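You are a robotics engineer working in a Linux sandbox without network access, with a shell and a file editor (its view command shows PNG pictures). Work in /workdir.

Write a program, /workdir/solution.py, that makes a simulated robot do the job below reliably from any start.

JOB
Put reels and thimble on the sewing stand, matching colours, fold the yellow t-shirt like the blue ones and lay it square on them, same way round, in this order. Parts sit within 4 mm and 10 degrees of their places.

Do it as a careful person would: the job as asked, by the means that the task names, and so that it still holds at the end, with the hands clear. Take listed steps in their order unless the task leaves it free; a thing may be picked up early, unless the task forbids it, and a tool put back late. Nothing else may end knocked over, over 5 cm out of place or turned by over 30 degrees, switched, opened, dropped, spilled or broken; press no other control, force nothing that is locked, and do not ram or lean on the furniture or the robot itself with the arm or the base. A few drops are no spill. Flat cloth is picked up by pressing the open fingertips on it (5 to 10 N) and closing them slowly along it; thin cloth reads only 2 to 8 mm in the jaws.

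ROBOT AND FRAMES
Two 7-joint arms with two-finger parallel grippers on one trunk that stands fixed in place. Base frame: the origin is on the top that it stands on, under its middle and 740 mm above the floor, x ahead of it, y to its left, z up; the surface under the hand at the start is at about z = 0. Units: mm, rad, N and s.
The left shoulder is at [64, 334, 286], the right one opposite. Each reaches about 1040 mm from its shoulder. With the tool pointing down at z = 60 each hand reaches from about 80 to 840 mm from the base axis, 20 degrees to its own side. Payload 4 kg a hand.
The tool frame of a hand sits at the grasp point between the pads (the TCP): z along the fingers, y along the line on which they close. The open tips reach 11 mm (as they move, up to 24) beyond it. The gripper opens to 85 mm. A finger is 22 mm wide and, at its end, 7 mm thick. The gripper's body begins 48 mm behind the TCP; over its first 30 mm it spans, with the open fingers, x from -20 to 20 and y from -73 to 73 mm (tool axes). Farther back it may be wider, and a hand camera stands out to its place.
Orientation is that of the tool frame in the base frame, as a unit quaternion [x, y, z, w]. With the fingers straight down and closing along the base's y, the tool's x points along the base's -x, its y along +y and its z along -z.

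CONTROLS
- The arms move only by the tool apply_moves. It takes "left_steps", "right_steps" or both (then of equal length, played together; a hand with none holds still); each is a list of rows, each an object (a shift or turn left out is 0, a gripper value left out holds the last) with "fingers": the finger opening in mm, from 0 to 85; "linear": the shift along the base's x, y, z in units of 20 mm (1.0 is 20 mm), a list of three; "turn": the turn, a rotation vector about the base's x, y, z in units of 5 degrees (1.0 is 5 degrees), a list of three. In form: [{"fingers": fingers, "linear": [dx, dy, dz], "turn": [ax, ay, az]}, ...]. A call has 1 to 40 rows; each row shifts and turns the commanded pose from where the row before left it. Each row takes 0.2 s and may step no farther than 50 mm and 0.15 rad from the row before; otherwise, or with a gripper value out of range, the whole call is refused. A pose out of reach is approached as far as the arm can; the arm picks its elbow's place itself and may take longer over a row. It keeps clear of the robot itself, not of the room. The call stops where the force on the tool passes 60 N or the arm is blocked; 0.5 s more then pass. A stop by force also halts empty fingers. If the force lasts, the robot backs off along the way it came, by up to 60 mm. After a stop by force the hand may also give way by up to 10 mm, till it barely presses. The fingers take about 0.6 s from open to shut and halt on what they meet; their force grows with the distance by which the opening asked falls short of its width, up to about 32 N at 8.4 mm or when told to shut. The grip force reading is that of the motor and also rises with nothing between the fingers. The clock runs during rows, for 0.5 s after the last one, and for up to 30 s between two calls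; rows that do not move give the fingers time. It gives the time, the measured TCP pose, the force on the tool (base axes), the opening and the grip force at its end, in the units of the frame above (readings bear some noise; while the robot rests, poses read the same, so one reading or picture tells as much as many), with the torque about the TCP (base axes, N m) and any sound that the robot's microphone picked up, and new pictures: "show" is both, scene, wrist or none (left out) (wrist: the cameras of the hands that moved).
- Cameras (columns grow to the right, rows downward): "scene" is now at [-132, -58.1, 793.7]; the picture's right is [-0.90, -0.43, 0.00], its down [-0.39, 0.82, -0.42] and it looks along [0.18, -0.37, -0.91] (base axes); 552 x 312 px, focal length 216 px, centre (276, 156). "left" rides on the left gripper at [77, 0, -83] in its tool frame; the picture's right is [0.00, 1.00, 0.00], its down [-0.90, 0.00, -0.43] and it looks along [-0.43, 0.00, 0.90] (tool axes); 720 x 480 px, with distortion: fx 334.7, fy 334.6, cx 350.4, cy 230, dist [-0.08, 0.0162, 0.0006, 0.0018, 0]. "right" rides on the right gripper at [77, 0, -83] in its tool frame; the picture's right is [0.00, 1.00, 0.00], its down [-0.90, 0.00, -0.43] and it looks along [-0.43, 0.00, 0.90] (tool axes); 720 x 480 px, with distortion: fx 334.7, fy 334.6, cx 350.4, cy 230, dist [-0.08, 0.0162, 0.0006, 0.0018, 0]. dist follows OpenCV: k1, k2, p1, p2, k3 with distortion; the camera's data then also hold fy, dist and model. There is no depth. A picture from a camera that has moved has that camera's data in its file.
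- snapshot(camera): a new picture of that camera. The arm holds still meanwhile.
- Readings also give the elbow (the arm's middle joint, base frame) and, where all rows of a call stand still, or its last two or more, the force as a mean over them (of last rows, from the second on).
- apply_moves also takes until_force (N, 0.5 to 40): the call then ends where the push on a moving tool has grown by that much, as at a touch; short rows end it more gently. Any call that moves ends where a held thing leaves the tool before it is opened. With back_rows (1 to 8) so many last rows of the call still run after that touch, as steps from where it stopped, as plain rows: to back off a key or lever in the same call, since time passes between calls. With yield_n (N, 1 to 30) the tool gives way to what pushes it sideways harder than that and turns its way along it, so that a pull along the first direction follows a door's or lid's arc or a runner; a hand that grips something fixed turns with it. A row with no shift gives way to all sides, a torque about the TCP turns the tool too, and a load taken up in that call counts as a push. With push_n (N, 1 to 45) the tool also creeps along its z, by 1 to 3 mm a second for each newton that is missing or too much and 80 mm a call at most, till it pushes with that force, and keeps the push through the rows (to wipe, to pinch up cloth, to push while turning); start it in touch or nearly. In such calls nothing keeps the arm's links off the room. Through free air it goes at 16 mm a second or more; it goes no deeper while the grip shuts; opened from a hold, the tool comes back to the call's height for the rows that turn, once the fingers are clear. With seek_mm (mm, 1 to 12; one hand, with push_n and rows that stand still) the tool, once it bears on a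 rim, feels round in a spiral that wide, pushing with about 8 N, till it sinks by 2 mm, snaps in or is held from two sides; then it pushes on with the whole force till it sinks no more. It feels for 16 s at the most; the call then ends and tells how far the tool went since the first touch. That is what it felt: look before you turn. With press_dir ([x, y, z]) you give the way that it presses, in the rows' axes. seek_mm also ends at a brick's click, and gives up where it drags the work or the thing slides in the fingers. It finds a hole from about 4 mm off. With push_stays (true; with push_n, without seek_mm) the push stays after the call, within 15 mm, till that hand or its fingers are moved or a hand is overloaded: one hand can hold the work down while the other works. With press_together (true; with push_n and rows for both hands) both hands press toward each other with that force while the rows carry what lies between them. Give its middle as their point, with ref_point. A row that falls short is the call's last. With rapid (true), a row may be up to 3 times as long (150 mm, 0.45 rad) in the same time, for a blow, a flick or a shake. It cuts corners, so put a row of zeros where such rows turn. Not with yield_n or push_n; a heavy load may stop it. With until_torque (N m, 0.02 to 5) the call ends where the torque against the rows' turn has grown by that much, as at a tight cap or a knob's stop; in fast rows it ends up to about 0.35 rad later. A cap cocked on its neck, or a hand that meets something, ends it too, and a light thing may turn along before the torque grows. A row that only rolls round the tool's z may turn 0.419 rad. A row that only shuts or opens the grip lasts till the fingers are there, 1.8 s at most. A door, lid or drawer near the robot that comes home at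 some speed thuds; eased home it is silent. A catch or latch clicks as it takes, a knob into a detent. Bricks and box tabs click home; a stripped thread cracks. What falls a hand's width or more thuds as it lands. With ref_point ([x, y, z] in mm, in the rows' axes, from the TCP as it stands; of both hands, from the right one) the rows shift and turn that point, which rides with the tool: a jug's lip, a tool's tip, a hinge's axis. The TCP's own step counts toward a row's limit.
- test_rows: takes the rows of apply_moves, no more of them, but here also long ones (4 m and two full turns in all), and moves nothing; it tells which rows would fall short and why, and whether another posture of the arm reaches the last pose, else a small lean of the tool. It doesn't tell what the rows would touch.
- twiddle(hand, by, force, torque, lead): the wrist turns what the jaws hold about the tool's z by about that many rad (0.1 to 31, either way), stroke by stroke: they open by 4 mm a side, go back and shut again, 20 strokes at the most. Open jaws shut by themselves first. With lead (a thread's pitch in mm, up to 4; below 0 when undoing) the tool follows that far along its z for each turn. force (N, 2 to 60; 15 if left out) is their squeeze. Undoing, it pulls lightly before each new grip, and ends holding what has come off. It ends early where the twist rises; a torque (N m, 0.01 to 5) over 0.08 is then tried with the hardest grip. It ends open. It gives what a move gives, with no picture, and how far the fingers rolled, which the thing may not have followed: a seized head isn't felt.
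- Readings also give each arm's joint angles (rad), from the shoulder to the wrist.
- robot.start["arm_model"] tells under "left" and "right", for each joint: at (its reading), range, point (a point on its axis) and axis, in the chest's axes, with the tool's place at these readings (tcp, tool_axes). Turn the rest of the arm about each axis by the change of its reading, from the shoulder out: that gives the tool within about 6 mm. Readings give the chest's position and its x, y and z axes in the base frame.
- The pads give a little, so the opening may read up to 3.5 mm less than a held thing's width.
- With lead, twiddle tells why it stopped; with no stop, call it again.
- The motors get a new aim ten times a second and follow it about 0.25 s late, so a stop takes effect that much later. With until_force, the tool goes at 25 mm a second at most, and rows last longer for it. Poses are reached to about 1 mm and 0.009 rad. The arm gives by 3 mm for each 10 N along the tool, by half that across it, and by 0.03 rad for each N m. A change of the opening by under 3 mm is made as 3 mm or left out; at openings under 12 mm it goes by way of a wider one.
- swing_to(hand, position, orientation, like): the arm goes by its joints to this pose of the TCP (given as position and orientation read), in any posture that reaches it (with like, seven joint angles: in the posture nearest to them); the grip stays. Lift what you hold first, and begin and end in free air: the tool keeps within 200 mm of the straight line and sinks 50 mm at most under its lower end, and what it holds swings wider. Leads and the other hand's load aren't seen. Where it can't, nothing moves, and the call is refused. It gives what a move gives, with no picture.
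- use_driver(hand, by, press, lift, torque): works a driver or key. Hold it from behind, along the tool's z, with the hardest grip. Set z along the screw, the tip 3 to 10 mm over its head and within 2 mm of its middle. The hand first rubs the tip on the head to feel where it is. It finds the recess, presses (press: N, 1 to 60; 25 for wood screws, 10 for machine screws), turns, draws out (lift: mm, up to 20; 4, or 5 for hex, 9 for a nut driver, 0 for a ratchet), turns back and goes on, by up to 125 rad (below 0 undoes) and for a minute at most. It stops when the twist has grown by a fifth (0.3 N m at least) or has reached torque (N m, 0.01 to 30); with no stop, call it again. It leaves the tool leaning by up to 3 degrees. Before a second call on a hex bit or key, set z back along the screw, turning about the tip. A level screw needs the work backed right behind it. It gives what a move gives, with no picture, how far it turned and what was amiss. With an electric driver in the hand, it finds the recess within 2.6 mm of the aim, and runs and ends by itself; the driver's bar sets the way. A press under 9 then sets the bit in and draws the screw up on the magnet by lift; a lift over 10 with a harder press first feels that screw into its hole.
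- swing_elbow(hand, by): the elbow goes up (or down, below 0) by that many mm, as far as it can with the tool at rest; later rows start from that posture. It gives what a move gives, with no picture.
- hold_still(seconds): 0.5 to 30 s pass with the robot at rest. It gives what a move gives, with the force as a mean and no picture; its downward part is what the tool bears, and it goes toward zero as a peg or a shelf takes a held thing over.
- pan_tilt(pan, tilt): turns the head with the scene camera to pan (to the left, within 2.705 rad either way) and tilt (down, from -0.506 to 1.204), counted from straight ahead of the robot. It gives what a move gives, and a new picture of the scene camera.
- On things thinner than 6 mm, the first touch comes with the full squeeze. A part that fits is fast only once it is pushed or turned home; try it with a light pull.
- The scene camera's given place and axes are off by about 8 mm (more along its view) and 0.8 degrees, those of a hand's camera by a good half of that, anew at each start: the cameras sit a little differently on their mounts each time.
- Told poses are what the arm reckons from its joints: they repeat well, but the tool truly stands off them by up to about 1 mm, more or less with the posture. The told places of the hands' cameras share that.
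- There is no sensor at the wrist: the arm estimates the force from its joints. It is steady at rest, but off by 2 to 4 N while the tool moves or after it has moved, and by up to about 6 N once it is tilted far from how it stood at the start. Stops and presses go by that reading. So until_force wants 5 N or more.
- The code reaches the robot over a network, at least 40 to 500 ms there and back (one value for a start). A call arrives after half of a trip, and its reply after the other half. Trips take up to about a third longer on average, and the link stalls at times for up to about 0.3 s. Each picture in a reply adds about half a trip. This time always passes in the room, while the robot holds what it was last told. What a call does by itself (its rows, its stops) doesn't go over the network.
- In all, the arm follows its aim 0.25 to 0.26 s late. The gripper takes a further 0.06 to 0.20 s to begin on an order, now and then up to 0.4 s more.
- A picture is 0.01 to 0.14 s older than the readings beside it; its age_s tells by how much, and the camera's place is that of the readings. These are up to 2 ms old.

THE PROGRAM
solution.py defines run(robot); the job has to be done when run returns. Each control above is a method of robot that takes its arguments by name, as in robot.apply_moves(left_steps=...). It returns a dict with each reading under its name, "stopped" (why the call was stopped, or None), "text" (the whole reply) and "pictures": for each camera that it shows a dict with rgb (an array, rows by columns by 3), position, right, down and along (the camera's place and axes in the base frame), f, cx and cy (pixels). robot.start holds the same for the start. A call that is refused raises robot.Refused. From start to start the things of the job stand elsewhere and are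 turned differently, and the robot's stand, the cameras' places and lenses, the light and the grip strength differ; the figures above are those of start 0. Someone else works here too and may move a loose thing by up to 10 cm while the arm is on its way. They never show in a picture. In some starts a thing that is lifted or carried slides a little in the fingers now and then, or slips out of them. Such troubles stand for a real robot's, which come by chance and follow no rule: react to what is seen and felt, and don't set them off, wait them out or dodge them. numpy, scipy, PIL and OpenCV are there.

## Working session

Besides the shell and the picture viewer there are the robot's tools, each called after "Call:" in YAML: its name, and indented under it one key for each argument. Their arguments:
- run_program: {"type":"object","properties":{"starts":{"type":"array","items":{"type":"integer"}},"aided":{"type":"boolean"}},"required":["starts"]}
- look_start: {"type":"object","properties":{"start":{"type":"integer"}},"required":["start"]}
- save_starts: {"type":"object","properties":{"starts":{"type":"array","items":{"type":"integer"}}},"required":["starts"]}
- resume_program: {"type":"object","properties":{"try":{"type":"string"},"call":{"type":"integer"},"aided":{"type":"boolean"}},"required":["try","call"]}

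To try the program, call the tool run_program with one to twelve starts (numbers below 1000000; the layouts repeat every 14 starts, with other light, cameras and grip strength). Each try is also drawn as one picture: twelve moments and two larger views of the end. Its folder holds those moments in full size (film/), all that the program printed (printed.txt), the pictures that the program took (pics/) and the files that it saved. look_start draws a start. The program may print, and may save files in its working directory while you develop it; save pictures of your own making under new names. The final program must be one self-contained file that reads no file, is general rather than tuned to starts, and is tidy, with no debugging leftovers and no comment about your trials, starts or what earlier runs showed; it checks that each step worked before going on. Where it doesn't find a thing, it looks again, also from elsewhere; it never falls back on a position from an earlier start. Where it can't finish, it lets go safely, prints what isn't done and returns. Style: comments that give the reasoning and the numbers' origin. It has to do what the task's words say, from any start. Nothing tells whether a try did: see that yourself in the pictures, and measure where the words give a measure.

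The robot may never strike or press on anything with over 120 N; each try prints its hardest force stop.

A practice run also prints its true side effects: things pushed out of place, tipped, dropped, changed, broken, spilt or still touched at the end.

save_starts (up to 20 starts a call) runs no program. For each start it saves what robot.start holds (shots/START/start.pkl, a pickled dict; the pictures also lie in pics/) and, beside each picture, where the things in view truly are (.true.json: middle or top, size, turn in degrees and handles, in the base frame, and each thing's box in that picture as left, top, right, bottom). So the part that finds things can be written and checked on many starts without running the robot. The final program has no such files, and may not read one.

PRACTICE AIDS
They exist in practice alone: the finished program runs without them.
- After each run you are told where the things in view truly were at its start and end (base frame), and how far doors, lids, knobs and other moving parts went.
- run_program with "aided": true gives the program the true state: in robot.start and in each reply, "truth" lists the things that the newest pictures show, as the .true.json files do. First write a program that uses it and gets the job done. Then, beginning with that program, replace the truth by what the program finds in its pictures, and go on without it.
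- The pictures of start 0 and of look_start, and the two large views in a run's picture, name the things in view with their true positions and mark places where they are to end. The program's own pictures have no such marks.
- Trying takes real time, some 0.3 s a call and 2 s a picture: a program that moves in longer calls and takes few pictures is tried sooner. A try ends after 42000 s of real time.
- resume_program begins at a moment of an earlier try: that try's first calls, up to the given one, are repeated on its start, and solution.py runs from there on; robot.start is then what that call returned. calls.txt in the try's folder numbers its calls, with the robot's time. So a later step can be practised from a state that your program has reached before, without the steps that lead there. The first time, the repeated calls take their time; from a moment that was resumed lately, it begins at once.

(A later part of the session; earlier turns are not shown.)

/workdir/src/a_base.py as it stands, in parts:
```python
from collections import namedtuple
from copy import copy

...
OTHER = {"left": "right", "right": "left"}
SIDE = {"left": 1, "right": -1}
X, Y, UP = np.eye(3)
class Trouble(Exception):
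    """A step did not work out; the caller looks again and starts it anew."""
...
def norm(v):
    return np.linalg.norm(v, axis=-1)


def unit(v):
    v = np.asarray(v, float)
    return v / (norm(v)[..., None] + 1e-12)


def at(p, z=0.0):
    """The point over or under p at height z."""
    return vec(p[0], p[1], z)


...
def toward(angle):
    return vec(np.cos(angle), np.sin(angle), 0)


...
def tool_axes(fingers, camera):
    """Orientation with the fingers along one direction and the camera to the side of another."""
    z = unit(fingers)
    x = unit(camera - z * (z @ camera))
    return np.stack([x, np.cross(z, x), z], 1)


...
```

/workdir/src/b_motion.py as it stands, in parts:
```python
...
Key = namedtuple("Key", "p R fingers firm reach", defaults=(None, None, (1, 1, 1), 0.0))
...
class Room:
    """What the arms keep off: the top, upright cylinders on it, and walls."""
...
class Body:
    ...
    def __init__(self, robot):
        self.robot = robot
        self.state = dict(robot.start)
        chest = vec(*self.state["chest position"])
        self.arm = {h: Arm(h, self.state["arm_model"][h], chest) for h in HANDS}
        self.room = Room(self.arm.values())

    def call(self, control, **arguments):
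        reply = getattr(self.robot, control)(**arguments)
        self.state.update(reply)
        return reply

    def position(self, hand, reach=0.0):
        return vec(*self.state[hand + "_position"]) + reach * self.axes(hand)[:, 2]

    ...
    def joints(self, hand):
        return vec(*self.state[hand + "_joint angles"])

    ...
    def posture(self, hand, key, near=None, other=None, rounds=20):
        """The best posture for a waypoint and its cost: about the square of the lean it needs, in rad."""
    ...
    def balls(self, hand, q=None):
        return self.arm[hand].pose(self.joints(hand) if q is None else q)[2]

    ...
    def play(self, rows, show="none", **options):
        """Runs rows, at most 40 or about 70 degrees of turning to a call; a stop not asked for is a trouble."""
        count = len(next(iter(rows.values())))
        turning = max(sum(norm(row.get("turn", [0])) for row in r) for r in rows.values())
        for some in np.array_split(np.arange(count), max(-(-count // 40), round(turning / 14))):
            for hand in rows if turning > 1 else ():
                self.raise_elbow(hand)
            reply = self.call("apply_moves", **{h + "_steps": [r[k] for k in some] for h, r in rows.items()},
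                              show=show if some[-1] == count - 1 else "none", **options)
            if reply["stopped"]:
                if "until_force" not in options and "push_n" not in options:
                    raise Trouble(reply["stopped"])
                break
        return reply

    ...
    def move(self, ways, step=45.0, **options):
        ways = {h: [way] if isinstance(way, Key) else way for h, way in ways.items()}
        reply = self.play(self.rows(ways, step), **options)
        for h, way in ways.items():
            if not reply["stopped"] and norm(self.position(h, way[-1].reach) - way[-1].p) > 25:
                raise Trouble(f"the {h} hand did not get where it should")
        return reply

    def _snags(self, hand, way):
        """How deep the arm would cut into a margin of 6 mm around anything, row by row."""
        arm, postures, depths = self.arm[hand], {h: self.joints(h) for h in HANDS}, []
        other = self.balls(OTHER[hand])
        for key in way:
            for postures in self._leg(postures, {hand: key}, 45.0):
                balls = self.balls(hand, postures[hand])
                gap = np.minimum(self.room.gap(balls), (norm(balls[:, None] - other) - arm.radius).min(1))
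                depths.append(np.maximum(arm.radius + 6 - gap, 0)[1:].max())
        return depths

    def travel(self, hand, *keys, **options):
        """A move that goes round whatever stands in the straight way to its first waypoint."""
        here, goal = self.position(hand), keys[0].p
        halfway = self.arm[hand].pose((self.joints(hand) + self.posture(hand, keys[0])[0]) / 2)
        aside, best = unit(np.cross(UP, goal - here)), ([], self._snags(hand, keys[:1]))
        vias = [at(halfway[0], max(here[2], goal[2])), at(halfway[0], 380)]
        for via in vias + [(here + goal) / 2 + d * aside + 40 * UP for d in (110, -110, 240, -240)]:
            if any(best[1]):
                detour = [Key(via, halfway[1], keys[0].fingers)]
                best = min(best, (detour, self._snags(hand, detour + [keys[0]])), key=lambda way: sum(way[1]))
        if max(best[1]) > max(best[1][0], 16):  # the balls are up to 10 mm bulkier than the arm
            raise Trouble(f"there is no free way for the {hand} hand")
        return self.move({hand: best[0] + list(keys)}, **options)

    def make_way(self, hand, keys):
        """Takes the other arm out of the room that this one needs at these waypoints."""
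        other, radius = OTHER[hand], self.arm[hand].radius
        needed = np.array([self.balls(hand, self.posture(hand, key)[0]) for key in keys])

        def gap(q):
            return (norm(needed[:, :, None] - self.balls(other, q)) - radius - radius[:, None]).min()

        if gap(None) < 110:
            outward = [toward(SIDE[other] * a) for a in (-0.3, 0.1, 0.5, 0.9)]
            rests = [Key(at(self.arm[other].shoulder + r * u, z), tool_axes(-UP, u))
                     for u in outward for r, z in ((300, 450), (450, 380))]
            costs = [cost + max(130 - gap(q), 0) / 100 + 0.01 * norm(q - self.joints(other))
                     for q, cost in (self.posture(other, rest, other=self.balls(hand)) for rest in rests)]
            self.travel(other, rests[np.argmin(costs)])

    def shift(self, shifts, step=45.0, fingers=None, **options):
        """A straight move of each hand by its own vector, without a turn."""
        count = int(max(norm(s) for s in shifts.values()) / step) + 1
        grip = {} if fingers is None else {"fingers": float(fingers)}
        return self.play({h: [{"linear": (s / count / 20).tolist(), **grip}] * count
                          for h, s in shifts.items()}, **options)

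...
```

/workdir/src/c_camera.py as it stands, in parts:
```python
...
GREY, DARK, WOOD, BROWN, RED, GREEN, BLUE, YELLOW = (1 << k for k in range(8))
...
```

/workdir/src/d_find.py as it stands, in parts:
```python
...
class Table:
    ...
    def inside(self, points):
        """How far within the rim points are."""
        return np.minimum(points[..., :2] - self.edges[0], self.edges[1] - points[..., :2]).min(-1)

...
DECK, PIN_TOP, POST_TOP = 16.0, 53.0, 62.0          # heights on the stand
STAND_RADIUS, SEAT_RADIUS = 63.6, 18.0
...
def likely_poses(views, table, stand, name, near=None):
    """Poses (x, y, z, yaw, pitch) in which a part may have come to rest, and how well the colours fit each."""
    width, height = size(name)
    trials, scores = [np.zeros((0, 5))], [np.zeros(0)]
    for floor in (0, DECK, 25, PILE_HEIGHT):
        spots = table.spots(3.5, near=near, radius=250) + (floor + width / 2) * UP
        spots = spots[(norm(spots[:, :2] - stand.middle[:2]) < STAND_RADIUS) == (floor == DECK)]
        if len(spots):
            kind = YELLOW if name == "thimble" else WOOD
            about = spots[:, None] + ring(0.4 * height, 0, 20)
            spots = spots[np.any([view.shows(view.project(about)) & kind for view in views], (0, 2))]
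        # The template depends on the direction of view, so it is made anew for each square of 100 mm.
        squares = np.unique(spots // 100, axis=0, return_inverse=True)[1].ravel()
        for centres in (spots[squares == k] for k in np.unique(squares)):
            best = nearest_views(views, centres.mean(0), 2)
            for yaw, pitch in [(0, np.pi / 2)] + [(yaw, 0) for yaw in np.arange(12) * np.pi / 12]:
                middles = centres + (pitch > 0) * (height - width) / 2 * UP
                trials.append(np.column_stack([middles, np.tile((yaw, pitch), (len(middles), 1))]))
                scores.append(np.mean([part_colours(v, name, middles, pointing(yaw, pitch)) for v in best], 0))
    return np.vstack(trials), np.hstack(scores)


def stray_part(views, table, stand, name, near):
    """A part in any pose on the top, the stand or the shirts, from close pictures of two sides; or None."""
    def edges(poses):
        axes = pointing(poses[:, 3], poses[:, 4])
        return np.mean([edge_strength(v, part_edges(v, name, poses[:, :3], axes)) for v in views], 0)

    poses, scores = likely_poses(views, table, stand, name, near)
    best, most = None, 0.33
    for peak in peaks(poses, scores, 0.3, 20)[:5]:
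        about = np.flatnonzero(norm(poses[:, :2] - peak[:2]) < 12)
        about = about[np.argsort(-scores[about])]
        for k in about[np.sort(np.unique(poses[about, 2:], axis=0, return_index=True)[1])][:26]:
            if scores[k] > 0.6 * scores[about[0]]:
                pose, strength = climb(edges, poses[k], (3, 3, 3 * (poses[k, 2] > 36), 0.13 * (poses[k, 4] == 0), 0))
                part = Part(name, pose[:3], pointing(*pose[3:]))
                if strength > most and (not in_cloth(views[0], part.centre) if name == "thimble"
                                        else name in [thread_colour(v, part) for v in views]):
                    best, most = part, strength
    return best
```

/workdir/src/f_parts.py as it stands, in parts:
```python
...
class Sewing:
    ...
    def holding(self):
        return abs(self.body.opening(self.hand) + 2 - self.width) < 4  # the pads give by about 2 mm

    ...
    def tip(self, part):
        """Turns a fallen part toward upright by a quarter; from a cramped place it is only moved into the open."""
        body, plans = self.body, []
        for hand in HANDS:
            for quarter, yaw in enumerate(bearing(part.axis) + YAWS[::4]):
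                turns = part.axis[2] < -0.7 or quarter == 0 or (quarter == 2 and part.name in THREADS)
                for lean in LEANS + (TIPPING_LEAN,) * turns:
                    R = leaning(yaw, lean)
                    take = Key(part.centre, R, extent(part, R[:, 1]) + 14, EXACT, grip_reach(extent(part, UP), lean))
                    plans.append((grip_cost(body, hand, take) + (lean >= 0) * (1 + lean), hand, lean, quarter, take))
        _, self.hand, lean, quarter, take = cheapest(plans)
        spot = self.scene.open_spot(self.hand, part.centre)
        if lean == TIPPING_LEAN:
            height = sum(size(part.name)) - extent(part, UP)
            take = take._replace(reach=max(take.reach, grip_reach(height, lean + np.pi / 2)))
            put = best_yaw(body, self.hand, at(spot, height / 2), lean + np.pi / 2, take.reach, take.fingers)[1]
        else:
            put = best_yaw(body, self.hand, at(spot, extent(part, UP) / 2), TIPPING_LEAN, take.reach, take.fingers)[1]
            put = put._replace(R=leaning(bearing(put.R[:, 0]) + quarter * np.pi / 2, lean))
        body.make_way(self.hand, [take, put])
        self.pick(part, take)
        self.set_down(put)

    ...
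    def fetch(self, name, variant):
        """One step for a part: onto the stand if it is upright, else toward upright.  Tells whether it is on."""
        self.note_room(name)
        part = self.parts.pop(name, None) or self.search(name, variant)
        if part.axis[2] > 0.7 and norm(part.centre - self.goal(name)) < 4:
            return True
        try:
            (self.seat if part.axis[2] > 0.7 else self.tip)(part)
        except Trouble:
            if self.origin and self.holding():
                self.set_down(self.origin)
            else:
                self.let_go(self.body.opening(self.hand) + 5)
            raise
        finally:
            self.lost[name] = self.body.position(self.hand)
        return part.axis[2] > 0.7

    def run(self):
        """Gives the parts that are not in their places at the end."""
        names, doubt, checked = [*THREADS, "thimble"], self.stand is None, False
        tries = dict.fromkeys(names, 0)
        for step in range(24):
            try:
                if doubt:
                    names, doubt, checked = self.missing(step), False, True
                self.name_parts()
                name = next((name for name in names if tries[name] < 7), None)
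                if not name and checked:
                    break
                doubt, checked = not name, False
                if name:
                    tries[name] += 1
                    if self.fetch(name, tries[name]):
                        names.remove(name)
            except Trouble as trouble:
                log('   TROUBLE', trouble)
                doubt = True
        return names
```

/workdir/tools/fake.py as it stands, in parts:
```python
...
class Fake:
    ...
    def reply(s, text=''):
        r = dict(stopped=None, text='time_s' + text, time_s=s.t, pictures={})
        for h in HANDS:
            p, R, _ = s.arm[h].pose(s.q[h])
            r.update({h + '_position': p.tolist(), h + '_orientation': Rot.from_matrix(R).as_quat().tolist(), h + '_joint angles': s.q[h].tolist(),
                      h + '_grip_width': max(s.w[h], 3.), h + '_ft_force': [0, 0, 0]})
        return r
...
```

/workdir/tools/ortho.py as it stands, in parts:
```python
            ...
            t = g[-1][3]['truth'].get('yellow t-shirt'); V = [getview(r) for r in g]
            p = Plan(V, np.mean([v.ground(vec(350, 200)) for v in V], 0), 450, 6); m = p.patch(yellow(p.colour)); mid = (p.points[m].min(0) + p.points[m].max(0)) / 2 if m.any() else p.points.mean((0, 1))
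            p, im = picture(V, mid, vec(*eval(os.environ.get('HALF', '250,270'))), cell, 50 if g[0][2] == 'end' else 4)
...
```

```bash
cd /workdir && for s in 1 10 13 8 15 16 39 54; do echo -n "== $s"; grep -E "TROUBLE|DOWN|SEEK|FOUND" runs/014_start$s/log.txt | sed 's/ \+/ /g; s/TROUBLE/T/; s/the //g; s/part is //; s/DOWN/D/' | cut -c1-100 | tr '\n' '|' | cut -c1-700; echo; done; grep -h -o "hardest[^']*" runs/014_*/log.txt | sort | uniq -c; grep -v " pic " runs/014_start1/log.txt | sed -n 8,30p | cut -c1-140
sed -i 's/(TIPPING_LEAN,) \* turns/(TIPPING_LEAN,) * int(turns)/' src/f_parts.py; sed -i 's/for peak in peaks(poses, scores, 0.3, 20)/for peak in peaks(poses, scores, 0.15, 20)/' src/d_find.py;  python3 /tmp/o7.py 0 7 39 22 15 | cut -c1-500
```

```text
== 1 D [-0.4 0.5 0.4]| FOUND green [ 447. -422. 19.] [ 1. -1.2 0. ] [0. 0. 1.] 62.0 0| D [ 0.7 -0.4 0.5]| D [-0.5 -0.5 0.6]| D [ -0.5 0.2 -30.8]| SEEK [-0.1 -0.9 -3.5]| T thimble not where it was| FOUND thimble [ 489. -533. 12.] [-0.1 -0.4 -0.5] [0. 0. 1.] 64.0 0| D [ 1.3 -0.4 0.8]|

== 10 D [0.7 0.7 0.2]| D [ 0.4 -0.2 0.3]| D [-0.5 -0.4 -0.6]| D [ 0.2 1.1 -31.2]| SEEK [0.6 0.9 1. ]| D [-0.8 0.2 1.3]| T stopped in row 14 (right hand): arm was blocked (arm near robot's body); commanded pose is now me| T right hand did not get where it should| T right hand did not get where it should| T right hand did not get where it should| T right hand did not get where it should| T right hand did not get where it should| T right hand did not get where it should| T right hand did not get where it should| T right hand did not get where it should| T right hand did not get where it should| T right hand did not get where it should| T right hand did not get where it should| T right hand did not g

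== 13 D [ -0.7 0. -32.5]| SEEK [-0.5 0.5 -0.2]| D [ 0.1 -0.1 -0.1]| D [0. 0.8 0.1]| D [ 0.5 -0.3 0.1]| D [ -0.3 0.6 -14.2]| SEEK [-0.5 4.4 4.2]|

== 8 D [-0.1 1.4 -0.7]| D [ 0.1 -0. 0. ]| T blue not where it was| FOUND blue [ 345. -584. 19.] [0.1 0.1 0. ] [0. 0. 1.] 169.0 0| D [-0. -0.4 -0.4]| D [-0.5 -0.1 0.1]| D [-0.3 0.1 1.2]|

== 15 D [ 0.5 -0.1 0.8]| D [-0.1 -0.3 1.3]| D [-0.6 -0.2 2. ]| D [ -0.1 0.7 -29.7]| SEEK [ 0.5 -1.1 4.6]| T test drop| FOUND thimble [ 407. -503. 12.] [ 0.1 -0.2 -0.5] [-0. -0. -1.] 23.0 180|

== 16 D [ 0.2 -0.2 -0.1]| D [ 0.4 -0.1 -0.9]| D [-0.2 0.1 -0.1]| D [-0.3 -0.2 0.3]| T test drop| FOUND thimble [ 255. -480. 10.] [-0.3 -2.5 -0.4] [-0.2 1. 0. ] -164.0 90| FOUND thimble [ 370. -619. 10.] [-1.8 1.4 -0.4] [ 0.7 -0.7 -0. ] 44.0 90| FOUND thimble [ 367. -616. 12.] [-0.5 -0.6 -0.5] [0. 0. 1.] -57.0 0| D [ 0.3 0.4 -14.3]| SEEK [0.2 0.8 2.2]|

== 39 T red not where it was| FOUND red [ 296. -623. 19.] [ 0.2 -0.2 0. ] [0. 0. 1.] 67.0 0| T test drop| FOUND red [ 211. -514. 13.] [ 0.6 -0.6 1.1] [0.7 0.7 0. ] -43.0 90| FOUND red [ 119. -749. 13.] [1.3 0.1 1.1] [-0.9 0.4 0. ] 67.0 90| FOUND red [ 117. -747. 19.] [ 0.6 -0.3 0. ] [0. 0. 1.] 23.0 179| D [ 0.4 1.2 -0.1]| D [-0. 0.7 -0.1]| D [-0.2 0.3 0. ]| D [-0.4 0.7 -0. ]| D [0.1 0.1 0.9]|

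== 54 D [ 0.3 -0.1 0.7]| D [ 0.1 0.7 -0.4]| T blue not where it was| T there is no free way for left hand| T left hand did not get where it should| T left hand did not get where it should| T left hand did not get where it should| T left hand did not get where it should| T left hand did not get where it should| D [-0.5 0.3 0.5]| T test drop| FOUND thimble [ 283. -501. 12.] [-0.7 0.6 -0.5] [-0. -0. -1.] -92.0 177|

#8 look_from 8 t21 +4.4 r3 r:[538,-622,188] w85.2 F[0.0,-0.1,-0.7] q[-0.7,0.7,-0.3,1.2,0.2,1.3,0.4]  
#9 look_from 6 t23 +2.1 r2 r:[372,-787,194] w85.2 F[0.0,1.9,0.0] q[-1.1,0.7,-0.3,1.2,0.2,1.3,0.8]  
#10 look_from 8 t29 +6.0 r4 r:[445,-780,73] w50.3 F[1.0,0.8,0.3] q[-0.9,1.0,-0.1,0.9,0.1,1.4,0.0]  
#11 pick 1 t31 +1.7 r1 r:[443,-780,71] w50.0 F[1.4,1.9,-0.4] q[-0.9,1.0,-0.1,0.9,0.1,1.4,0.0]  
#12 pick 10 t34 +2.6 r2 r:[443,-780,25] w50.0 F[0.1,0.9,0.0] q[-0.9,1.1,-0.1,1.0,0.1,1.3,0.0]  
#13 pick 1 t35 +1.3 r1 r:[443,-780,25] w28.1 F[-0.5,1.2,0.7] q[-0.9,1.1,-0.1,1.0,0.1,1.3,0.0]  
#14 pick 3 t36 +1.2 r1 r:[443,-780,110] w28.1 F[-0.7,1.1,-0.8] q[-0.9,1.0,-0.1,0.9,0.1,1.5,0.0]  
#15 seat 7 t38 +2.2 r2 r:[245,-569,112] w28.1 F[-0.3,0.4,0.4] q[-1.0,0.4,-0.1,2.1,0.1,0.8,0.0]  
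#17 insert 2 t40 +1.4 r1 r:[242,-567,84] w28.1 F[1.5,-0.1,-0.7] q[-1.0,0.5,-0.1,2.1,0.1,0.7,0.0]  
#18 insert 1 t41 +0.8 r1 r:[242,-569,83] w28.1 F[1.7,0.4,-1.6] q[-1.0,0.5,-0.1,2.1,0.1,0.7,0.0]  
#19 insert 11 t44 +2.9 r3 r:[242,-568,42] w28.1 F[0.4,0.4,1.3] q[-1.0,0.6,-0.1,2.1,0.1,0.6,-0.0]  
   DOWN [-0.4  0.5  0.4]
#20 let_go 2 t45 +1.7 r1 r:[242,-568,42] w40.0 F[0.1,0.4,0.1] q[-1.0,0.6,-0.1,2.1,0.1,0.6,-0.0]  
#21 let_go 4 t47 +1.4 r1 r:[242,-569,141] w40.0 F[0.6,1.1,-0.8] q[-1.0,0.4,-0.1,2.1,0.1,0.9,0.0]  
#22 survey 8 t50 +3.2 r2 l:[373,32,421] w85.2 F[-0.1,0.8,-1.8] q[1.1,0.3,0.4,1.1,-0.1,1.7,-1.2] r:[299,-628,289] w85.2 F[-1.1,0.5,-1.6] q[-1
#23 survey 7 t52 +2.0 r2 l:[350,-103,420] w85.2 F[0.2,0.2,-0.5] q[1.2,0.6,0.5,0.7,-0.1,1.9,-2.0] r:[350,-681,419] w85.2 F[-1.3,0.8,-0.9] q[-
#24 survey 7 t55 +3.1 r3 l:[350,183,421] w85.2 F[-1.0,0.6,-1.6] q[1.0,0.2,0.6,1.3,0.1,1.9,-1.6] r:[350,-394,419] w85.2 F[0.4,1.1,-0.4] q[-0.
#25 look_from 10 t66 +10.9 r6 r:[376,-584,181] w85.2 F[-0.3,0.8,-1.7] q[-0.9,0.4,-0.3,1.8,0.2,1.0,0.5]  
#26 look_from 8 t68 +2.6 r1 r:[338,-612,182] w85.2 F[-0.3,1.8,-1.5] q[-0.8,0.4,-0.0,1.8,0.0,1.0,-0.2]  
#27 look_from 7 t70 +2.0 r2 r:[305,-635,182] w85.2 F[0.4,0.7,-0.2] q[-0.8,0.4,0.2,1.8,-0.1,1.0,-0.9]  
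#28 look_from 5 t75 +4.6 r3 r:[447,-479,182] w85.2 F[0.0,0.6,-1.2] q[-0.4,0.4,0.0,1.8,-0.1,1.0,-1.1]  
#29 look_from 8 t78 +3.4 r2 r:[472,-440,182] w85.2 F[-0.3,1.1,-1.8] q[-0.4,0.5,-0.2,1.7,0.1,1.0,-0.4]  
#30 look_from 8 t81 +2.2 r2 r:[497,-401,182] w85.2 F[-1.2,0.1,-0.5] q[-0.5,0.5,-0.5,1.7,0.3,1.1,0.3]  
0 gre v01 t0 [1.  0.7 0. ] a1 | blu v10 t0 [-0.7 -1.3  0. ] a1 | blu v00 t0 None
7 gre v11 t0 [-0.9  1.8  0. ] a1 | blu v11 t90 [-0.3  0.   1.1] a0 | blu v11 t180 [-0.2  1.5 -4. ] a1
39 red v11 t0 [ 0.6 -0.2  0. ] a1 | red v11 t90 [ 1.  -0.9  1.1] a0 | red v11 t0 [-0.3  0.9  0. ] a1 | blu v11 t0 None | blu v00 t0 None
22 red v11 t0 [-0.3 -0.5  0. ] a1 | whi v11 t0 [ 0.4 -1.4  0. ] a1 | whi v11 t90 [ 2.5 -1.3  1.1] a0 | whi v11 t179 None | thi v10 t88 [-3.4  0.4 -0.4] a0 | thi v11 t0 [ 1.4 -1.  -0.5] a1
15 red v00 t0 None | red v00 t0 None | gre v00 t0 None | gre v11 t0 [-1.  -1.3  0. ] a1 | whi v11 t0 [ 1.2 -0.9  0. ] a1 | whi v11 t0 [ 0.1 -0.6  0. ] a1 | thi v11 t89 [ 1.   0.5 -0.4] a0 | thi v11 t89 [-1.5 -0.1  1.5] a1
```

```bash
cd /workdir && grep -v " pic " runs/014_start10/log.txt | grep -B4 -A7 -m1 "arm near" | cut -c1-420; echo; grep -v " pic " runs/014_start54/log.txt | grep -B5 -A22 -m1 "no free way" | cut -c1-260
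```

```text
   DOWN [-0.8  0.2  1.3]
#80 let_go 2 t172 +1.7 r2 l:[3,-160,72] w31.7 F[0.9,0.5,1.2] q[1.6,0.7,0.0,1.7,-0.3,0.8,-1.3]  
#81 let_go 3 t174 +1.2 r1 l:[2,-160,140] w31.7 F[0.8,0.3,0.6] q[1.6,0.6,0.1,1.6,-0.3,0.9,-1.4]  
#82 make_way 15 t178 +4.1 r2 l:[490,197,380] w31.7 F[0.8,0.4,-0.1] q[0.6,0.3,0.4,1.2,-0.1,1.6,0.1]  
#83 look_from 21 t182 +3.7 r3 r:[130,-241,246] w85.1 F[-0.1,0.3,-1.7] q[1.1,-0.1,-0.4,2.3,0.2,1.4,-1.7] stopped in row 14 (right hand): the arm was blocked (arm near the robot's body) ['stops so far: 1']
   TROUBLE stopped in row 14 (right hand): the arm was blocked (arm near the robot's body); the commanded pose is now the measured one
#84 look_from 7 t182 +1.0 r1 r:[115,-237,242] w85.1 F[1.4,0.0,0.6] q[1.2,-0.1,-0.5,2.3,0.2,1.4,-1.8]  ["right hand out of reach, approached as far as the arm can: row 1 (row 1: the arm would meet the robot's body; short by 4.0 mm and 0.017 rad)", 'stops so far: 1']
   TROUBLE the right hand did not get where it should
#85 look_from 7 t184 +1.1 r1 r:[114,-236,240] w85.1 F[1.1,0.2,-0.2] q[1.2,-0.0,-0.5,2.3,0.2,1.4,-1.8]  ["right hand out of reach, approached as far as the arm can: row 1 (row 1: the arm would meet the robot's body; short by 19.0 mm and 0.105 rad)", 'stops so far: 1']
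   TROUBLE the right hand did not get where it should
#86 look_from 7 t185 +1.0 r1 r:[114,-236,240] w85.1 F[1.1,0.3,-0.3] q[1.2,-0.0,-0.5,2.3,0.2,1.4,-1.8]  ["right hand out of reach, approached as far as the arm can: row 1 (row 1: the arm would meet the robot's body; short by 20.0 mm and 0.105 rad)", 'stops so far: 1']
   TROUBLE the right hand did not get where it should

#55 look_from 12 t149 +5.8 r4 l:[-136,-367,182] w85.1 F[2.9,-0.3,-1.9] q[1.8,0.8,-0.4,1.2,0.9,0.8,-2.6]  
#56 look_from 16 t157 +8.0 r5 l:[67,-112,182] w85.1 F[3.0,0.1,-1.1] q[1.0,0.6,-0.8,1.7,0.5,1.0,-2.0]  
#57 raise_elbow:swing_elbow 0 t159 +1.9 r1 l:[67,-112,182] w85.1 F[0.6,1.0,-0.2] q[1.3,0.5,-0.3,1.7,0.1,0.9,-1.7]  ['left hand out of reach, approached as far as the arm can: row 1']
#58 look_from 15 t162 +3.8 r3 l:[448,363,182] w85.1 F[1.0,1.2,-0.6] q[-0.0,0.4,-0.1,1.8,0.2,1.1,0.2]  
#59 look_from 15 t166 +4.1 r3 l:[-32,478,148] w85.1 F[4.4,0.1,-0.1] q[-2.4,0.5,-0.3,2.1,0.1,1.2,2.7]  
   TROUBLE there is no free way for the left hand
#60 raise_elbow:swing_elbow 0 t170 +3.9 r2 r:[508,-375,381] w84.7 F[-0.6,-0.7,-0.7] q[0.3,0.4,0.7,1.2,-0.2,1.6,0.2]  ['right hand out of reach, approached as far as the arm can: row 1']
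#61 look_from 11 t174 +3.7 r3 r:[173,-626,172] w84.7 F[-1.2,-1.2,-0.8] q[-0.7,0.3,0.9,2.2,-0.6,0.9,1.9]  
#62 raise_elbow:swing_elbow 0 t176 +2.0 r1 r:[173,-626,172] w84.7 F[-1.8,-0.3,-0.4] q[-1.0,0.2,0.5,2.1,-0.4,0.9,1.8]  ['right hand out of reach, approached as far as the arm can: row 1']
#63 survey 10 t178 +2.0 r1 l:[33,403,184] w85.1 F[1.7,1.4,-2.3] q[-2.3,0.2,-0.4,2.3,0.0,1.2,2.5] r:[212,-633,206] w84.7 F[0.0,-0.3,-0.6] q[-0.9,0.2,0.5,2.0,-0.3,1.0,1.6]  ["left hand out of reach, approached as far as the arm can: row 3 (row 3: the arm would m
#64 survey 10 t179 +0.8 r1 l:[34,401,184] w85.1 F[2.3,1.8,-1.8] q[-2.3,0.3,-0.4,2.3,0.0,1.2,2.5] r:[214,-633,208] w84.7 F[0.5,0.0,-0.5] q[-0.8,0.2,0.5,2.0,-0.3,1.0,1.5]  ["left hand out of reach, approached as far as the arm can: row 1 (row 1: the arm would me
#65 survey 10 t180 +0.9 r1 l:[34,401,184] w85.1 F[2.3,1.8,-1.8] q[-2.3,0.2,-0.4,2.3,0.0,1.2,2.5] r:[216,-633,210] w84.7 F[-0.3,0.6,-0.7] q[-0.8,0.2,0.5,2.0,-0.3,1.0,1.5]  ["left hand out of reach, approached as far as the arm can: row 1 (row 1: the arm would m
#66 survey 9 t181 +0.8 r1 l:[34,401,185] w85.1 F[2.3,1.8,-1.8] q[-2.3,0.2,-0.4,2.3,0.0,1.2,2.5] r:[232,-636,224] w84.7 F[-1.3,-0.5,-0.3] q[-0.8,0.2,0.5,1.9,-0.3,1.1,1.4]  ["left hand out of reach, approached as far as the arm can: row 1 (row 1: the arm would m
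   TROUBLE the left hand did not get where it should
#67 look_from 2 t182 +1.3 r1 r:[171,-624,171] w84.7 F[0.6,-0.3,-1.4] q[-1.1,0.2,0.4,2.2,-0.4,0.9,1.8]  
#68 survey 10 t183 +1.2 r1 l:[34,401,185] w85.1 F[2.3,1.8,-1.8] q[-2.3,0.2,-0.4,2.3,0.0,1.2,2.5] r:[186,-628,189] w84.7 F[-0.5,-1.1,-0.5] q[-1.0,0.2,0.4,2.1,-0.4,0.9,1.7]  ["left hand out of reach, approached as far as the arm can: row 1 (row 1: the arm would 
#69 survey 9 t184 +0.9 r1 l:[34,401,184] w85.1 F[2.3,1.8,-1.8] q[-2.3,0.2,-0.4,2.3,0.0,1.2,2.5] r:[190,-628,192] w84.7 F[-0.2,-1.9,-1.1] q[-1.0,0.2,0.4,2.1,-0.4,1.0,1.7]  ["left hand out of reach, approached as far as the arm can: row 1 (row 1: the arm would m
#70 survey 9 t185 +0.8 r1 l:[34,401,184] w85.1 F[2.3,1.9,-1.8] q[-2.3,0.2,-0.4,2.3,0.0,1.2,2.5] r:[198,-631,201] w84.7 F[-0.5,-0.7,-0.7] q[-1.0,0.2,0.4,2.1,-0.4,1.0,1.6]  ["left hand out of reach, approached as far as the arm can: row 1 (row 1: the arm would m
   TROUBLE the left hand did not get where it should
#71 look_from 1 t186 +1.1 r1 r:[171,-624,171] w84.7 F[0.2,-0.4,0.1] q[-1.1,0.2,0.4,2.2,-0.4,0.9,1.8]  
#72 survey 12 t187 +1.5 r1 l:[34,401,184] w85.1 F[2.4,1.9,-1.8] q[-2.3,0.2,-0.4,2.3,0.0,1.2,2.5] r:[176,-626,178] w84.7 F[-0.2,-1.6,-0.2] q[-1.1,0.2,0.4,2.1,-0.4,0.9,1.8]  ["left hand out of reach, approached as far as the arm can: row 1 (row 1: the arm would 
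#73 survey 11 t188 +1.1 r1 l:[36,397,186] w85.1 F[3.4,-0.4,-2.6] q[-2.2,0.2,-0.4,2.4,0.1,1.2,2.4] r:[177,-626,181] w84.7 F[-0.8,-1.3,0.0] q[-1.1,0.2,0.4,2.1,-0.4,0.9,1.8]  ["left hand out of reach, approached as far as the arm can: row 2 (row 2: the arm would 
#74 survey 11 t189 +0.8 r1 l:[36,397,186] w85.1 F[3.4,-0.4,-2.6] q[-2.2,0.2,-0.4,2.4,0.1,1.2,2.4] r:[179,-627,182] w84.7 F[-0.6,-1.0,0.1] q[-1.1,0.2,0.4,2.1,-0.4,0.9,1.8]  ["left hand out of reach, approached as far as the arm can: row 1 (row 1: the arm would 
#75 survey 11 t190 +0.8 r1 l:[36,397,186] w85.1 F[3.4,-0.4,-2.5] q[-2.2,0.2,-0.4,2.4,0.1,1.2,2.4] r:[184,-628,189] w84.7 F[0.4,-2.0,0.4] q[-1.1,0.2,0.4,2.1,-0.4,0.9,1.8]  ["left hand out of reach, approached as far as the arm can: row 1 (row 1: the arm would m
#76 survey 11 t191 +0.9 r1 l:[36,397,186] w85.1 F[3.4,-0.4,-2.5] q[-2.2,0.2,-0.4,2.4,0.1,1.2,2.4] r:[189,-629,196] w84.7 F[0.0,-1.3,-0.4] q[-1.1,0.2,0.4,2.1,-0.4,1.0,1.8]  ["left hand out of reach, approached as far as the arm can: row 1 (row 1: the arm would 
   TROUBLE the left hand did not get where it should
#77 look_from 1 t192 +1.1 r1 r:[170,-624,171] w84.7 F[-0.1,-1.1,-0.1] q[-1.1,0.2,0.4,2.2,-0.4,0.9,1.8]  
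#78 survey 13 t193 +1.2 r1 l:[36,397,186] w85.1 F[3.3,-0.4,-2.5] q[-2.2,0.2,-0.4,2.4,0.1,1.2,2.4] r:[182,-628,188] w84.7 F[-1.8,-0.3,-0.4] q[-1.1,0.2,0.4,2.1,-0.4,1.0,1.7]  ["left hand out of reach, approached as far as the arm can: row 1 (row 1: the arm would
```

```bash
cd /workdir && python3 - <<'E'
s=open('src/b_motion.py').read()
s=s.replace('''        self.room = Room(self.arm.values())
''','''        self.room = Room(self.arm.values())
        self.jammed = set()
''')
s=s.replace('''            if reply["stopped"]:
                if "until_force"''','''            if reply["stopped"]:
                self.jammed.update(h for h in rows if "blocked" in reply["stopped"])
                if "until_force"''')
s=s.replace('''                raise Trouble(f"the {h} hand did not get''','''                self.jammed.add(h)
                raise Trouble(f"the {h} hand did not get''')
s=s.replace('''                depths.append(np.maximum(arm.radius + 6 - gap, 0)[1:].max())
''','''                # The robot's own guard stops a hand some 35 mm sooner at the foot of its arm.
                foot = norm(balls[:, :2] - arm.shoulder[:2]) - 90 + np.maximum(balls[:, 2] - 340, 0)
                gap[len(arm.LINK_BALLS):] = np.minimum(gap, foot)[len(arm.LINK_BALLS):]
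                depths.append(np.maximum(arm.radius + 6 - gap, 0)[1:].max())
''')
s=s.replace("if max(best[1]) > max(best[1][0], 16):  # the balls are up to 10 mm bulkier than the arm","if max(best[1]) > max(best[1][0], min(best[1][-1], 35), 16):  # the balls are 10 mm bulkier than the arm")
a=s.index('    def make_way'); b=s.index('    def shift')
s=s[:a]+'''    def rest(self, hand, outward=0.1, reach=450, height=380):
        way = toward(SIDE[hand] * outward)
        return Key(at(self.arm[hand].shoulder + reach * way, height), tool_axes(-UP, way))

    def make_way(self, hand, keys):
        """Takes the other arm out of the room that this one needs at these waypoints."""
        other, radius = OTHER[hand], self.arm[hand].radius
        needed = np.array([self.balls(hand, self.posture(hand, key)[0]) for key in keys])

        def gap(q):
            return (norm(needed[:, :, None] - self.balls(other, q)) - radius - radius[:, None]).min()

        if gap(None) < 110:
            rests = [self.rest(other, a, *place) for a in (-0.3, 0.1, 0.5, 0.9) for place in ((300, 450), (450, 380))]
            costs = [cost + max(130 - gap(q), 0) / 100 + 0.01 * norm(q - self.joints(other))
                     for q, cost in (self.posture(other, rest, other=self.balls(hand)) for rest in rests)]
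            self.travel(other, rests[np.argmin(costs)])

    def unjam(self):
        """Brings an arm that rows could not move on back to rest by its joints."""
        while self.jammed:
            hand = self.jammed.pop()
            rest = self.rest(hand)
            for _ in range(3):
                away = 25 * unit(at(self.position(hand) - self.arm[hand].shoulder)) + 35 * UP
                self.call("apply_moves", **{hand + "_steps": [{"linear": (away / 20).tolist()}] * 2})
                with suppress(self.robot.Refused):
                    self.call("swing_to", hand=hand, position=rest.p.tolist(), like=self.posture(hand, rest)[0].tolist(),
                              orientation=Rot.from_matrix(rest.R).as_quat().tolist())
                    break

'''+s[b:]
open('src/b_motion.py','w').write(s)
s=open('src/a_base.py').read()
s=s.replace("from copy import copy","from contextlib import suppress\nfrom copy import copy")
open('src/a_base.py','w').write(s)
s=open('src/f_parts.py').read()
s=s.replace('''            try:
                if doubt:''','''            try:
                self.body.unjam()
                if doubt:''').replace('''        except Trouble:
            if self.origin and self.holding():
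''','''        except Trouble:
            if self.origin and self.holding():
                self.body.unjam()
''')
open('src/f_parts.py','w').write(s)
s=open('src/d_find.py').read()
s=s.replace('''        spots = spots[(norm(spots[:, :2] - stand.middle[:2]) < STAND_RADIUS) == (floor == DECK)]
''','''        on_stand = norm(spots[:, :2] - stand.middle[:2]) < STAND_RADIUS
        spots = spots[(on_stand == (floor == DECK)) & (table.inside(spots) > 0)]
''')
open('src/d_find.py','w').write(s)
s=open('tools/ortho.py').read()
s=s.replace('yellow(p.colour)','p.kinds == YELLOW'); open('tools/ortho.py','w').write(s)
E
cat exp/e8.py; cat tools/dry.py tools/fake.py
```

```text
def sideways(h, tilt=0):
    t = np.radians(tilt)
    return tool_axes(vec(0, -SIDE[h] * np.cos(t), -np.sin(t)), vec(0, SIDE[h] * np.sin(t), -np.cos(t)))
def C(p, R=None, f=None, firm=(1, 1, 1)): return Key(np.array(p, float), R, f, firm, BITE)
def seq(*L): return {k: [l[k] for l in L] for k in L[0]}
FLAT = (25, 1, 3)
def corners(b, fake=None):
    if FAKE: return np.array(fake, float)
    t = SPY.shirt(); return np.array(t['own_corners'] + [t['neck']])
def pinch(b, spots, w=30):
    b.move({h: [C(at(p, 110), R, w, FLAT), C(at(p, 30), R, w, FLAT)] for h, (p, R) in spots.items()})
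    low = {h: b.position(h, 23)[2] - 11 * abs(b.axes(h)[2, 0]) for h in spots}
    b.shift({h: -(low[h] + 0.5) * UP for h in spots}, step=10)
    b.grip(spots, 0)
    return all(b.opening(h) > 0.6 for h in spots)
def look(b, c, tag, half=150, z=330):
    b.move({h: Key(at(c, z) + SIDE[h] * half * Y, tool_axes(-UP, b.axes(h)[:, 0]), 85) for h in HANDS})
    SPY.tag = tag
    for h in HANDS: b.call('snapshot', camera=h)
    SPY.tag = ''
def release(b, hands, w=25):
    b.grip(hands, w)
    b.shift({k: vec(0, 0, 70) for k in hands}, step=25)
def laid(L, h, mu=0.7):
    k = L + mu * h; Lt = k - np.sqrt(k * k - L * L + h * h)
    return Lt + mu * Lt * np.arccosh(1 + h / (mu * Lt))
def arc(p, q, R, rise, z=14):
    return [C(at(p + (q - p) * (1 - np.cos(a)) / 2, 6 + (z - 6) * a / np.pi + rise * np.sin(a)), R, None, (2, 1, 3)) for a in np.linspace(0, np.pi, 7)[1:]]
def choose(b, options): return min(options, key=b.effort)
def flips(hands): return [dict(zip(hands, s)) for s in (((1, 1), (1, -1), (-1, 1), (-1, -1)) if len(hands) == 2 else ((1,), (-1,)))]
def run(robot):
    global FAKE
    FAKE = 'Fake' in str(type(robot))
    b = Body(Spy(robot))
    if FAKE: robot.room = b.room
    n = int(os.environ.get('V', 0)) if FAKE else int(os.getcwd().split('start')[-1]) // 14
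    for nm in ('sewing stand',):
        if nm in SPY.truth: b.room.things[nm] = [(*SPY.truth[nm]['centre'][:2], 70, 70)]
    t = SPY.truth['leaflet']; u = toward(np.radians(t['yaw']))
    b.room.things['leaflet'] = [(*(vec(*t['centre']) + s * u)[:2], r, z) for s in (-170, -85, 0, 85, 170) for r, z in ((45, 270), (90, 100))]
    pile = SPY.truth['folded blue t-shirt']
    c = np.array(SPY.shirt()['centre'])
    h = HANDS[n % 2]; o = OTHER[h]
    eyes = Eyes(b) if not FAKE else None
    b.call('pan_tilt', pan=-0.45, tilt=0.85)
    yc = -290; xc = 340; D = tool_axes(-UP, X); mid = vec(xc, yc, 0)
    b.move({o: C(at(mid, 300) + SIDE[o] * 300 * Y, D), h: C(at(c, 250), D, 45, FLAT)})
    if n % 3 == 2:
        tip = np.array(SPY.truth['yellow t-shirt']['corners'][3]); u = unit(at(tip - c)); v = np.cross(UP, u)
        if not pinch(b, {h: (tip - 8 * u, tool_axes(-UP, v * np.sign(v[0])))}): return
    else:
        b.move({h: C(at(c, 45), D, 45, FLAT)}, step=25)
        b.shift({h: -40 * UP}, step=5, until_force=6)
        b.grip([h], 0)
    if b.opening(h) < .6: return
    for k in range(2):
        s = SIDE[h] * Y; far = 330 if k == 0 and n % 3 != 2 else 500
        b.move({h: [C(at(mid - 60 * s, far - 150), D), C(at(mid - 200 * s, far + 30), D), C(at(mid + 40 * s, far - 110), D), C(at(mid + 270 * s, 170), D)],
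                o: [C(at(mid - 400 * s, 330), D, 85), C(at(mid - 450 * s, 330), D, 85), C(at(mid - 300 * s, 280), D, 85), C(at(mid - 120 * s, 200), D, 85)]})
        SPY.tag = 'trail'
        if FAKE: end = mid - 130 * s
        else:
            plan = Plan([eyes.look(o)], mid, 400); P = plan.points[plan.patch(yellow(plan.colour))]
            r = norm((P - b.position(h))[:, :2]) * ((P - b.position(h)) @ s < 0); end = P[r > r.max() - 8].mean(0); log('   END', end); SPY.shirt()
        u = unit(at(b.position(h) - end)); v = np.cross(UP, u)
        if not pinch(b, {o: (end + 5 * u, tool_axes(-UP, v * np.sign(v[0])))}): return
        if k == 0:
            b.grip([h], 60); h, o = o, h
    d = norm(b.position(h, 23) - b.position(o, 23)); log('   LENGTH', d)
    def both(x, z, tilt): return {k: C([x, yc + SIDE[k] * d / 2, z], tool_axes(sideways(k, tilt)[:, 2], X), None, (1, 1, 3)) for k in HANDS}
    b.move(both(400, 430, 65))
    SPY.tag = 'diag'; b.call('snapshot', camera='scene'); SPY.shirt()
    b.shift({k: SIDE[k] * (560 - d) / 2 * Y for k in HANDS}, step=4, until_force=6)
    d = norm(b.position(h, BITE) - b.position(o, BITE)) - 15; log('   LENGTH', d + 15)
    b.call('snapshot', camera='scene'); SPY.shirt()
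    if min(b.opening(k) for k in HANDS) < .5: return
    b.move(seq(both(580, 360, 65), both(450, 220, 70), both(175, 25, 80)), step=35)
    release(b, HANDS, 40)
    look(b, vec(350, yc, 0), 'diag')
    s = SIDE[o]
    K = corners(b, [(175, yc + s * 260, 0), (370, yc, 0), (175, yc - s * 260, 0), (490, yc + s * 110, 0), (300, yc, 0)])
    i = max((0, 1), key=lambda i: min(norm(K[i] - K[3 - i]), 320) + 0.5 * max(K[i, 0], K[3 - i, 0])); j = 3 - i
    if not 250 < norm(K[i] - K[j]) < 400: return
    hem = 'left' if K[i, 1] > K[j, 1] else 'right'; slv = OTHER[hem]
    u = unit(at(K[j] - K[i])); v = np.cross(UP, u); v *= np.sign(v @ (K[4] - K[i]))
    P = {hem: at(K[i]) + 12 * u + 8 * v, slv: at(K[j]) + 10 * v}
    e = SIDE[slv] * Y; xf = 190.; y0 = -285 * Y - 215 * e
    S = min(flips(HANDS), key=lambda S: b.effort({k: [C(at(P[k], 8), tool_axes(-UP, S[k] * u), None, FLAT), C(y0 + 338 * e * (k == slv) + vec(170, 0, 150), tool_axes(-UP, S[k] * e))] for k in HANDS}))
    if not pinch(b, {k: (P[k], tool_axes(-UP, S[k] * u)) for k in HANDS}): return
    b.move({k: C(at(b.position(k), 260)) for k in HANDS})
    def two(xh, zh, xs, zs, tilt=90):
        R = {k: tool_axes(sideways(k, tilt)[:, 2] + X * (90 - tilt) / 60, S[k] * e) for k in HANDS}
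        return {hem: C(y0 + 12 * e + vec(xh, 0, zh), R[hem], None, (1, 1, 3)), slv: C(y0 + 322 * e + vec(xs, 0, zs), R[slv], None, (1, 1, 3))}
    b.move(two(430, 470, 430, 555, 60))
    b.call('hold_still', seconds=0.5)
    SPY.tag = 'side'; b.call('snapshot', camera='scene'); SPY.shirt()
    way = [two(xf + 440, 425, xf + 440, 510, 60), two(xf + 265, 245, xf + 240, 330, 75)]
    if n // 2 == 2:
        b.move(seq(*way, two(215, 14, 130, 14)), step=35)
        release(b, HANDS); look(b, vec(370, -285, 0), 'flat'); SPY.shirt()
        look(b, vec(370, -285, 0), 'flat', 150, 180)
        return
    b.move(seq(*way, two(xf + 252 - laid(307, 115), 115, xf + 340 - laid(480, 190), 190)), step=35)
    b.call('snapshot', camera='scene'); SPY.shirt()
    b.move(seq(two(xf, 55, xf, 135), two(xf + 30, 38, xf + 80, 85), two(xf + 48, 18, xf + 135, 18)), step=25)
    release(b, HANDS)
    look(b, vec(350, -285, 0), 'flap1')
    F = np.zeros((5, 3)); F[1 - i] = y0 + (xf + 252) * X; F[3 - (1 - i)] = y0 + 340 * e + (xf + 340) * X; F[4] = y0 + 420 * e + (xf + 95) * X; F[i] = y0 + (xf + 60) * X
    K = corners(b, F)
    A, B, N = K[1 - i], K[2 + i], K[4]
    if not 280 < norm(A - B) < 390 or min(A[2], B[2]) < -15: return
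    u = turn(UP, -SIDE[slv] * np.arcsin(157 / norm(at(N - A)))) @ unit(at(N - A)); v = np.cross(u, UP) * SIDE[slv]
    log('   AXIS', u * 100, v * 100, 'tip', (B - A) @ u, (B - A) @ v, 'neck', (N - A) @ u)
    mid = at(A) - 157 * v; L = (N - A) @ u + 10
    P = {hem: at(A) + 12 * u - 8 * v, slv: at(B) - 10 * v}
    DD = {k: (P[k] - mid) @ v - 97 for k in HANDS}
    R = {k: w[0].R for k, w in choose(b, [{k: [C(at(p, 8), tool_axes(-UP, S[k] * u), None, FLAT) for p in (P[k], P[k] - 2 * DD[k] * v)] for k in HANDS} for S in flips(HANDS)]).items()}
    if not pinch(b, {k: (P[k], R[k]) for k in HANDS}): return
    b.move({k: arc(P[k], P[k] - 2 * DD[k] * v, R[k], 0.7 * DD[k], 20) for k in HANDS}, step=30)
    release(b, HANDS)
    look(b, vec(330, -285, 0), 'flap2'); SPY.shirt()
    if n // 2 in (0, 3, 5) and slv == 'left':
        P = {'left': mid + (L - 28) * u + 80 * v, 'right': mid + (L - 28) * u - 80 * v}; R = {'left': tool_axes(-UP, v), 'right': tool_axes(-UP, v)}
        b.move({k: C(at(P[k], 250) + SIDE[k] * 60 * (X + Y), R[k]) for k in P})
    else:
        P = {'right': mid + (L - 30) * u}; R = {'right': tool_axes(-UP, v)}
        b.move({'left': C([400, 200, 300], sideways('left', 90))})
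    if not pinch(b, {k: (P[k], R[k]) for k in P}, 40): return
    b.move({k: arc(P[k], P[k] - (L - 40) * u, R[k], 140, 28) for k in P}, step=35)
    release(b, list(P), 30)
    look(b, vec(330, -285, 0), 'half'); SPY.shirt()
    g = 'left'
    b.move({'right': C([380, -620, 300], sideways('right', 90))})
    w = toward(np.radians(pile['yaw'] + 90)); pc = at(pile['centre'])
    if n // 6 == 0: p, a, q, z = mid + (L / 2 - 22) * u, u, pc - 100 * w, -w      # by the fold edge
    else: p, a, q, z = mid + 30 * u, -u, pc + 85 * w, w                         # by the collar end
    s = min((1, -1), key=lambda s: sum(b.posture(g, C(pp, tool_axes(-UP, s * np.cross(UP, aa))))[0][6] ** 2 for pp, aa in ((p, a), (q, z))))
    R1, R2 = (tool_axes(-UP, s * np.cross(UP, aa)) for aa in (a, z))
    b.move({g: [C(at(p, 150), R1, 65, FLAT), C(at(p, 50), R1, 65, FLAT)]})
    b.shift({g: -50 * UP}, step=5, until_force=7)
    b.grip([g], 0)
    b.move({g: [C(at(p - 60 * a, 160), R1), C(at(p - 150 * a, 300), R1)]}, step=30)
    SPY.tag = 'carry'; b.call('snapshot', camera='scene')
    b.move({g: C(at(q - 215 * z, 290), R2)}, step=30)
    b.call('snapshot', camera='scene')
    b.move({g: [C(at(q - 215 * z, 240), R2), C(at(q - 120 * z, 190), R2), C(at(q - 40 * z, 120), R2), C(at(q, 62), R2)]}, step=25)
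    release(b, [g], 60)
    b.move({g: Key(at(pc, 250), R2, 85)}); SPY.tag = 'end'; b.call('snapshot', camera=g); SPY.shirt()
import sys, time
exec(open('/workdir/solution.py').read()); exec(open('/workdir/tools/fake.py').read())
for s in sys.argv[1:]:
    f = Fake(int(s)); t = time.time(); run(f); print(s, 'cpu', round(time.time() - t, 1), 'sim', round(f.t), len(f.bad))
"""Offline kinematic stand-in for the robot (min-norm IK with clamping); exec after the src files."""
class Fake:
    class Refused(Exception): pass
    def __init__(s, start, verbose=True):
        s.start = pickle.load(open(f'/workdir/shots/{start}/start.pkl', 'rb')); s.verbose = verbose
        th = {}
        for c in ('scene', 'left', 'right'):
            for t in json.load(open(f'/workdir/shots/{start}/pics/000_{c}.true.json'))['things']: th[(t['name'], t['centre'][2])] = t
        s.start['truth'] = list(th.values())
        s.arm = {h: Arm(h, s.start['arm_model'][h], vec(*s.start['chest position'])) for h in HANDS}
        s.q = {h: vec(*s.start[h + '_joint angles']) for h in HANDS}; s.w = {h: 85. for h in HANDS}; s.t = 0; s.bad = []; s.room = None
    def reply(s, text=''):
        r = dict(stopped=None, text='time_s' + text, time_s=s.t, pictures={})
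        for h in HANDS:
            p, R, _ = s.arm[h].pose(s.q[h])
            r.update({h + '_position': p.tolist(), h + '_orientation': Rot.from_matrix(R).as_quat().tolist(), h + '_joint angles': s.q[h].tolist(),
                      h + '_grip_width': max(s.w[h], 3.), h + '_ft_force': [0, 0, 0]})
        return r
    def track(s, h, p, R):
        a = s.arm[h]; q = s.q[h].copy(); P = np.vstack([np.zeros(7), 1e-5 * np.eye(7)])
        for _ in range(12):
            t, M, _b = a.poses(q + P)
            e = np.hstack([(p - t) / 1000, Rot.from_matrix(R @ M.transpose(0, 2, 1)).as_rotvec() * 0.5])
            if norm(e[0]) < 1e-4: break
            J = -(e[1:] - e[0]).T / 1e-5
            d = J.T @ np.linalg.solve(J @ J.T + 1e-4 * np.eye(6), e[0])
            lock = (q + d > a.limits[:, 1]) & (q >= a.limits[:, 1]) | (q + d < a.limits[:, 0]) & (q <= a.limits[:, 0])
            J[:, lock] = 0; d = J.T @ np.linalg.solve(J @ J.T + 1e-4 * np.eye(6), e[0])
            q = np.clip(q + np.clip(d, -.3, .3), *a.limits.T)
        dq = np.abs(q - s.q[h]).max(); s.q[h] = q
        return norm(e[0, :3]) * 1000, norm(e[0, 3:]) * 2, dq
    def apply_moves(s, left_steps=None, right_steps=None, **kw):
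        rows = {h: r for h, r in zip(HANDS, (left_steps, right_steps)) if r}
        cmd = {h: s.arm[h].pose(s.q[h])[:2] for h in rows}; text = ''; gap = 1e9; wgap = 1e9; jump = 0
        for i in range(len(next(iter(rows.values())))):
            dt = 0.2
            for h, r in rows.items():
                d = vec(*r[i].get('linear', (0, 0, 0))) * 20; w = np.radians(vec(*r[i].get('turn', (0, 0, 0))) * 5); k = 3 if kw.get('rapid') else 1
                assert norm(d) <= 50 * k and norm(w) <= .15 * k and len(r) <= 40
                s.w[h] = r[i].get('fingers', s.w[h])
                cmd[h] = cmd[h][0] + d, Rot.from_rotvec(w).as_matrix() @ cmd[h][1]
                ep, er, dq = s.track(h, *cmd[h]); dt = max(dt, dq / 0.8); jump = max(jump, dq)
                if (ep > 3 or er > .03) and 'SHORT' not in text: text += f'\nSHORT {h} row {i} {ep:.0f}mm {er:.2f}rad q={np.round(s.q[h], 2).tolist()}'
            s.t += dt
            B = [s.arm[h].pose(s.q[h])[2] for h in HANDS]; rad = s.arm['left'].radius
            gap = min(gap, (norm(B[0][:, None] - B[1]) - rad[:, None] - rad).min())
            if s.room: wgap = min(wgap, min((np.minimum(s.room.gap(b), b[:, 2]) - rad)[1:-2].min() for b in B))
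        if gap < 5: text += f'\nARMS {gap:.0f}'
        if wgap < 0: text += f'\nROOM {wgap:.0f}'
        if jump > .6: text += f'\nJUMP {jump:.1f}'
        if text: s.bad.append(text.replace('\n', ' '))
        s.t += .6; r = s.reply(text)
        if 'until_force' in kw: r['stopped'] = 'the force on the tool changed by as much as was asked'
        return r
    def hold_still(s, **k): return s.reply()
    def pan_tilt(s, **k): return s.reply()
    def snapshot(s, **k): return dict(stopped=None, text='taken', pictures={})
    def swing_elbow(s, hand, by):
        p, R, _ = s.arm[hand].pose(s.q[hand]); s.q[hand] = s.arm[hand].elbow_up(p, R); s.track(hand, p, R); s.t += 1.5; return s.reply()
    def swing_to(s, hand, position, orientation, like):
        s.q[hand] = vec(*like); s.track(hand, vec(*position), Rot.from_quat(orientation).as_matrix()); s.t += 5; return s.reply()
```

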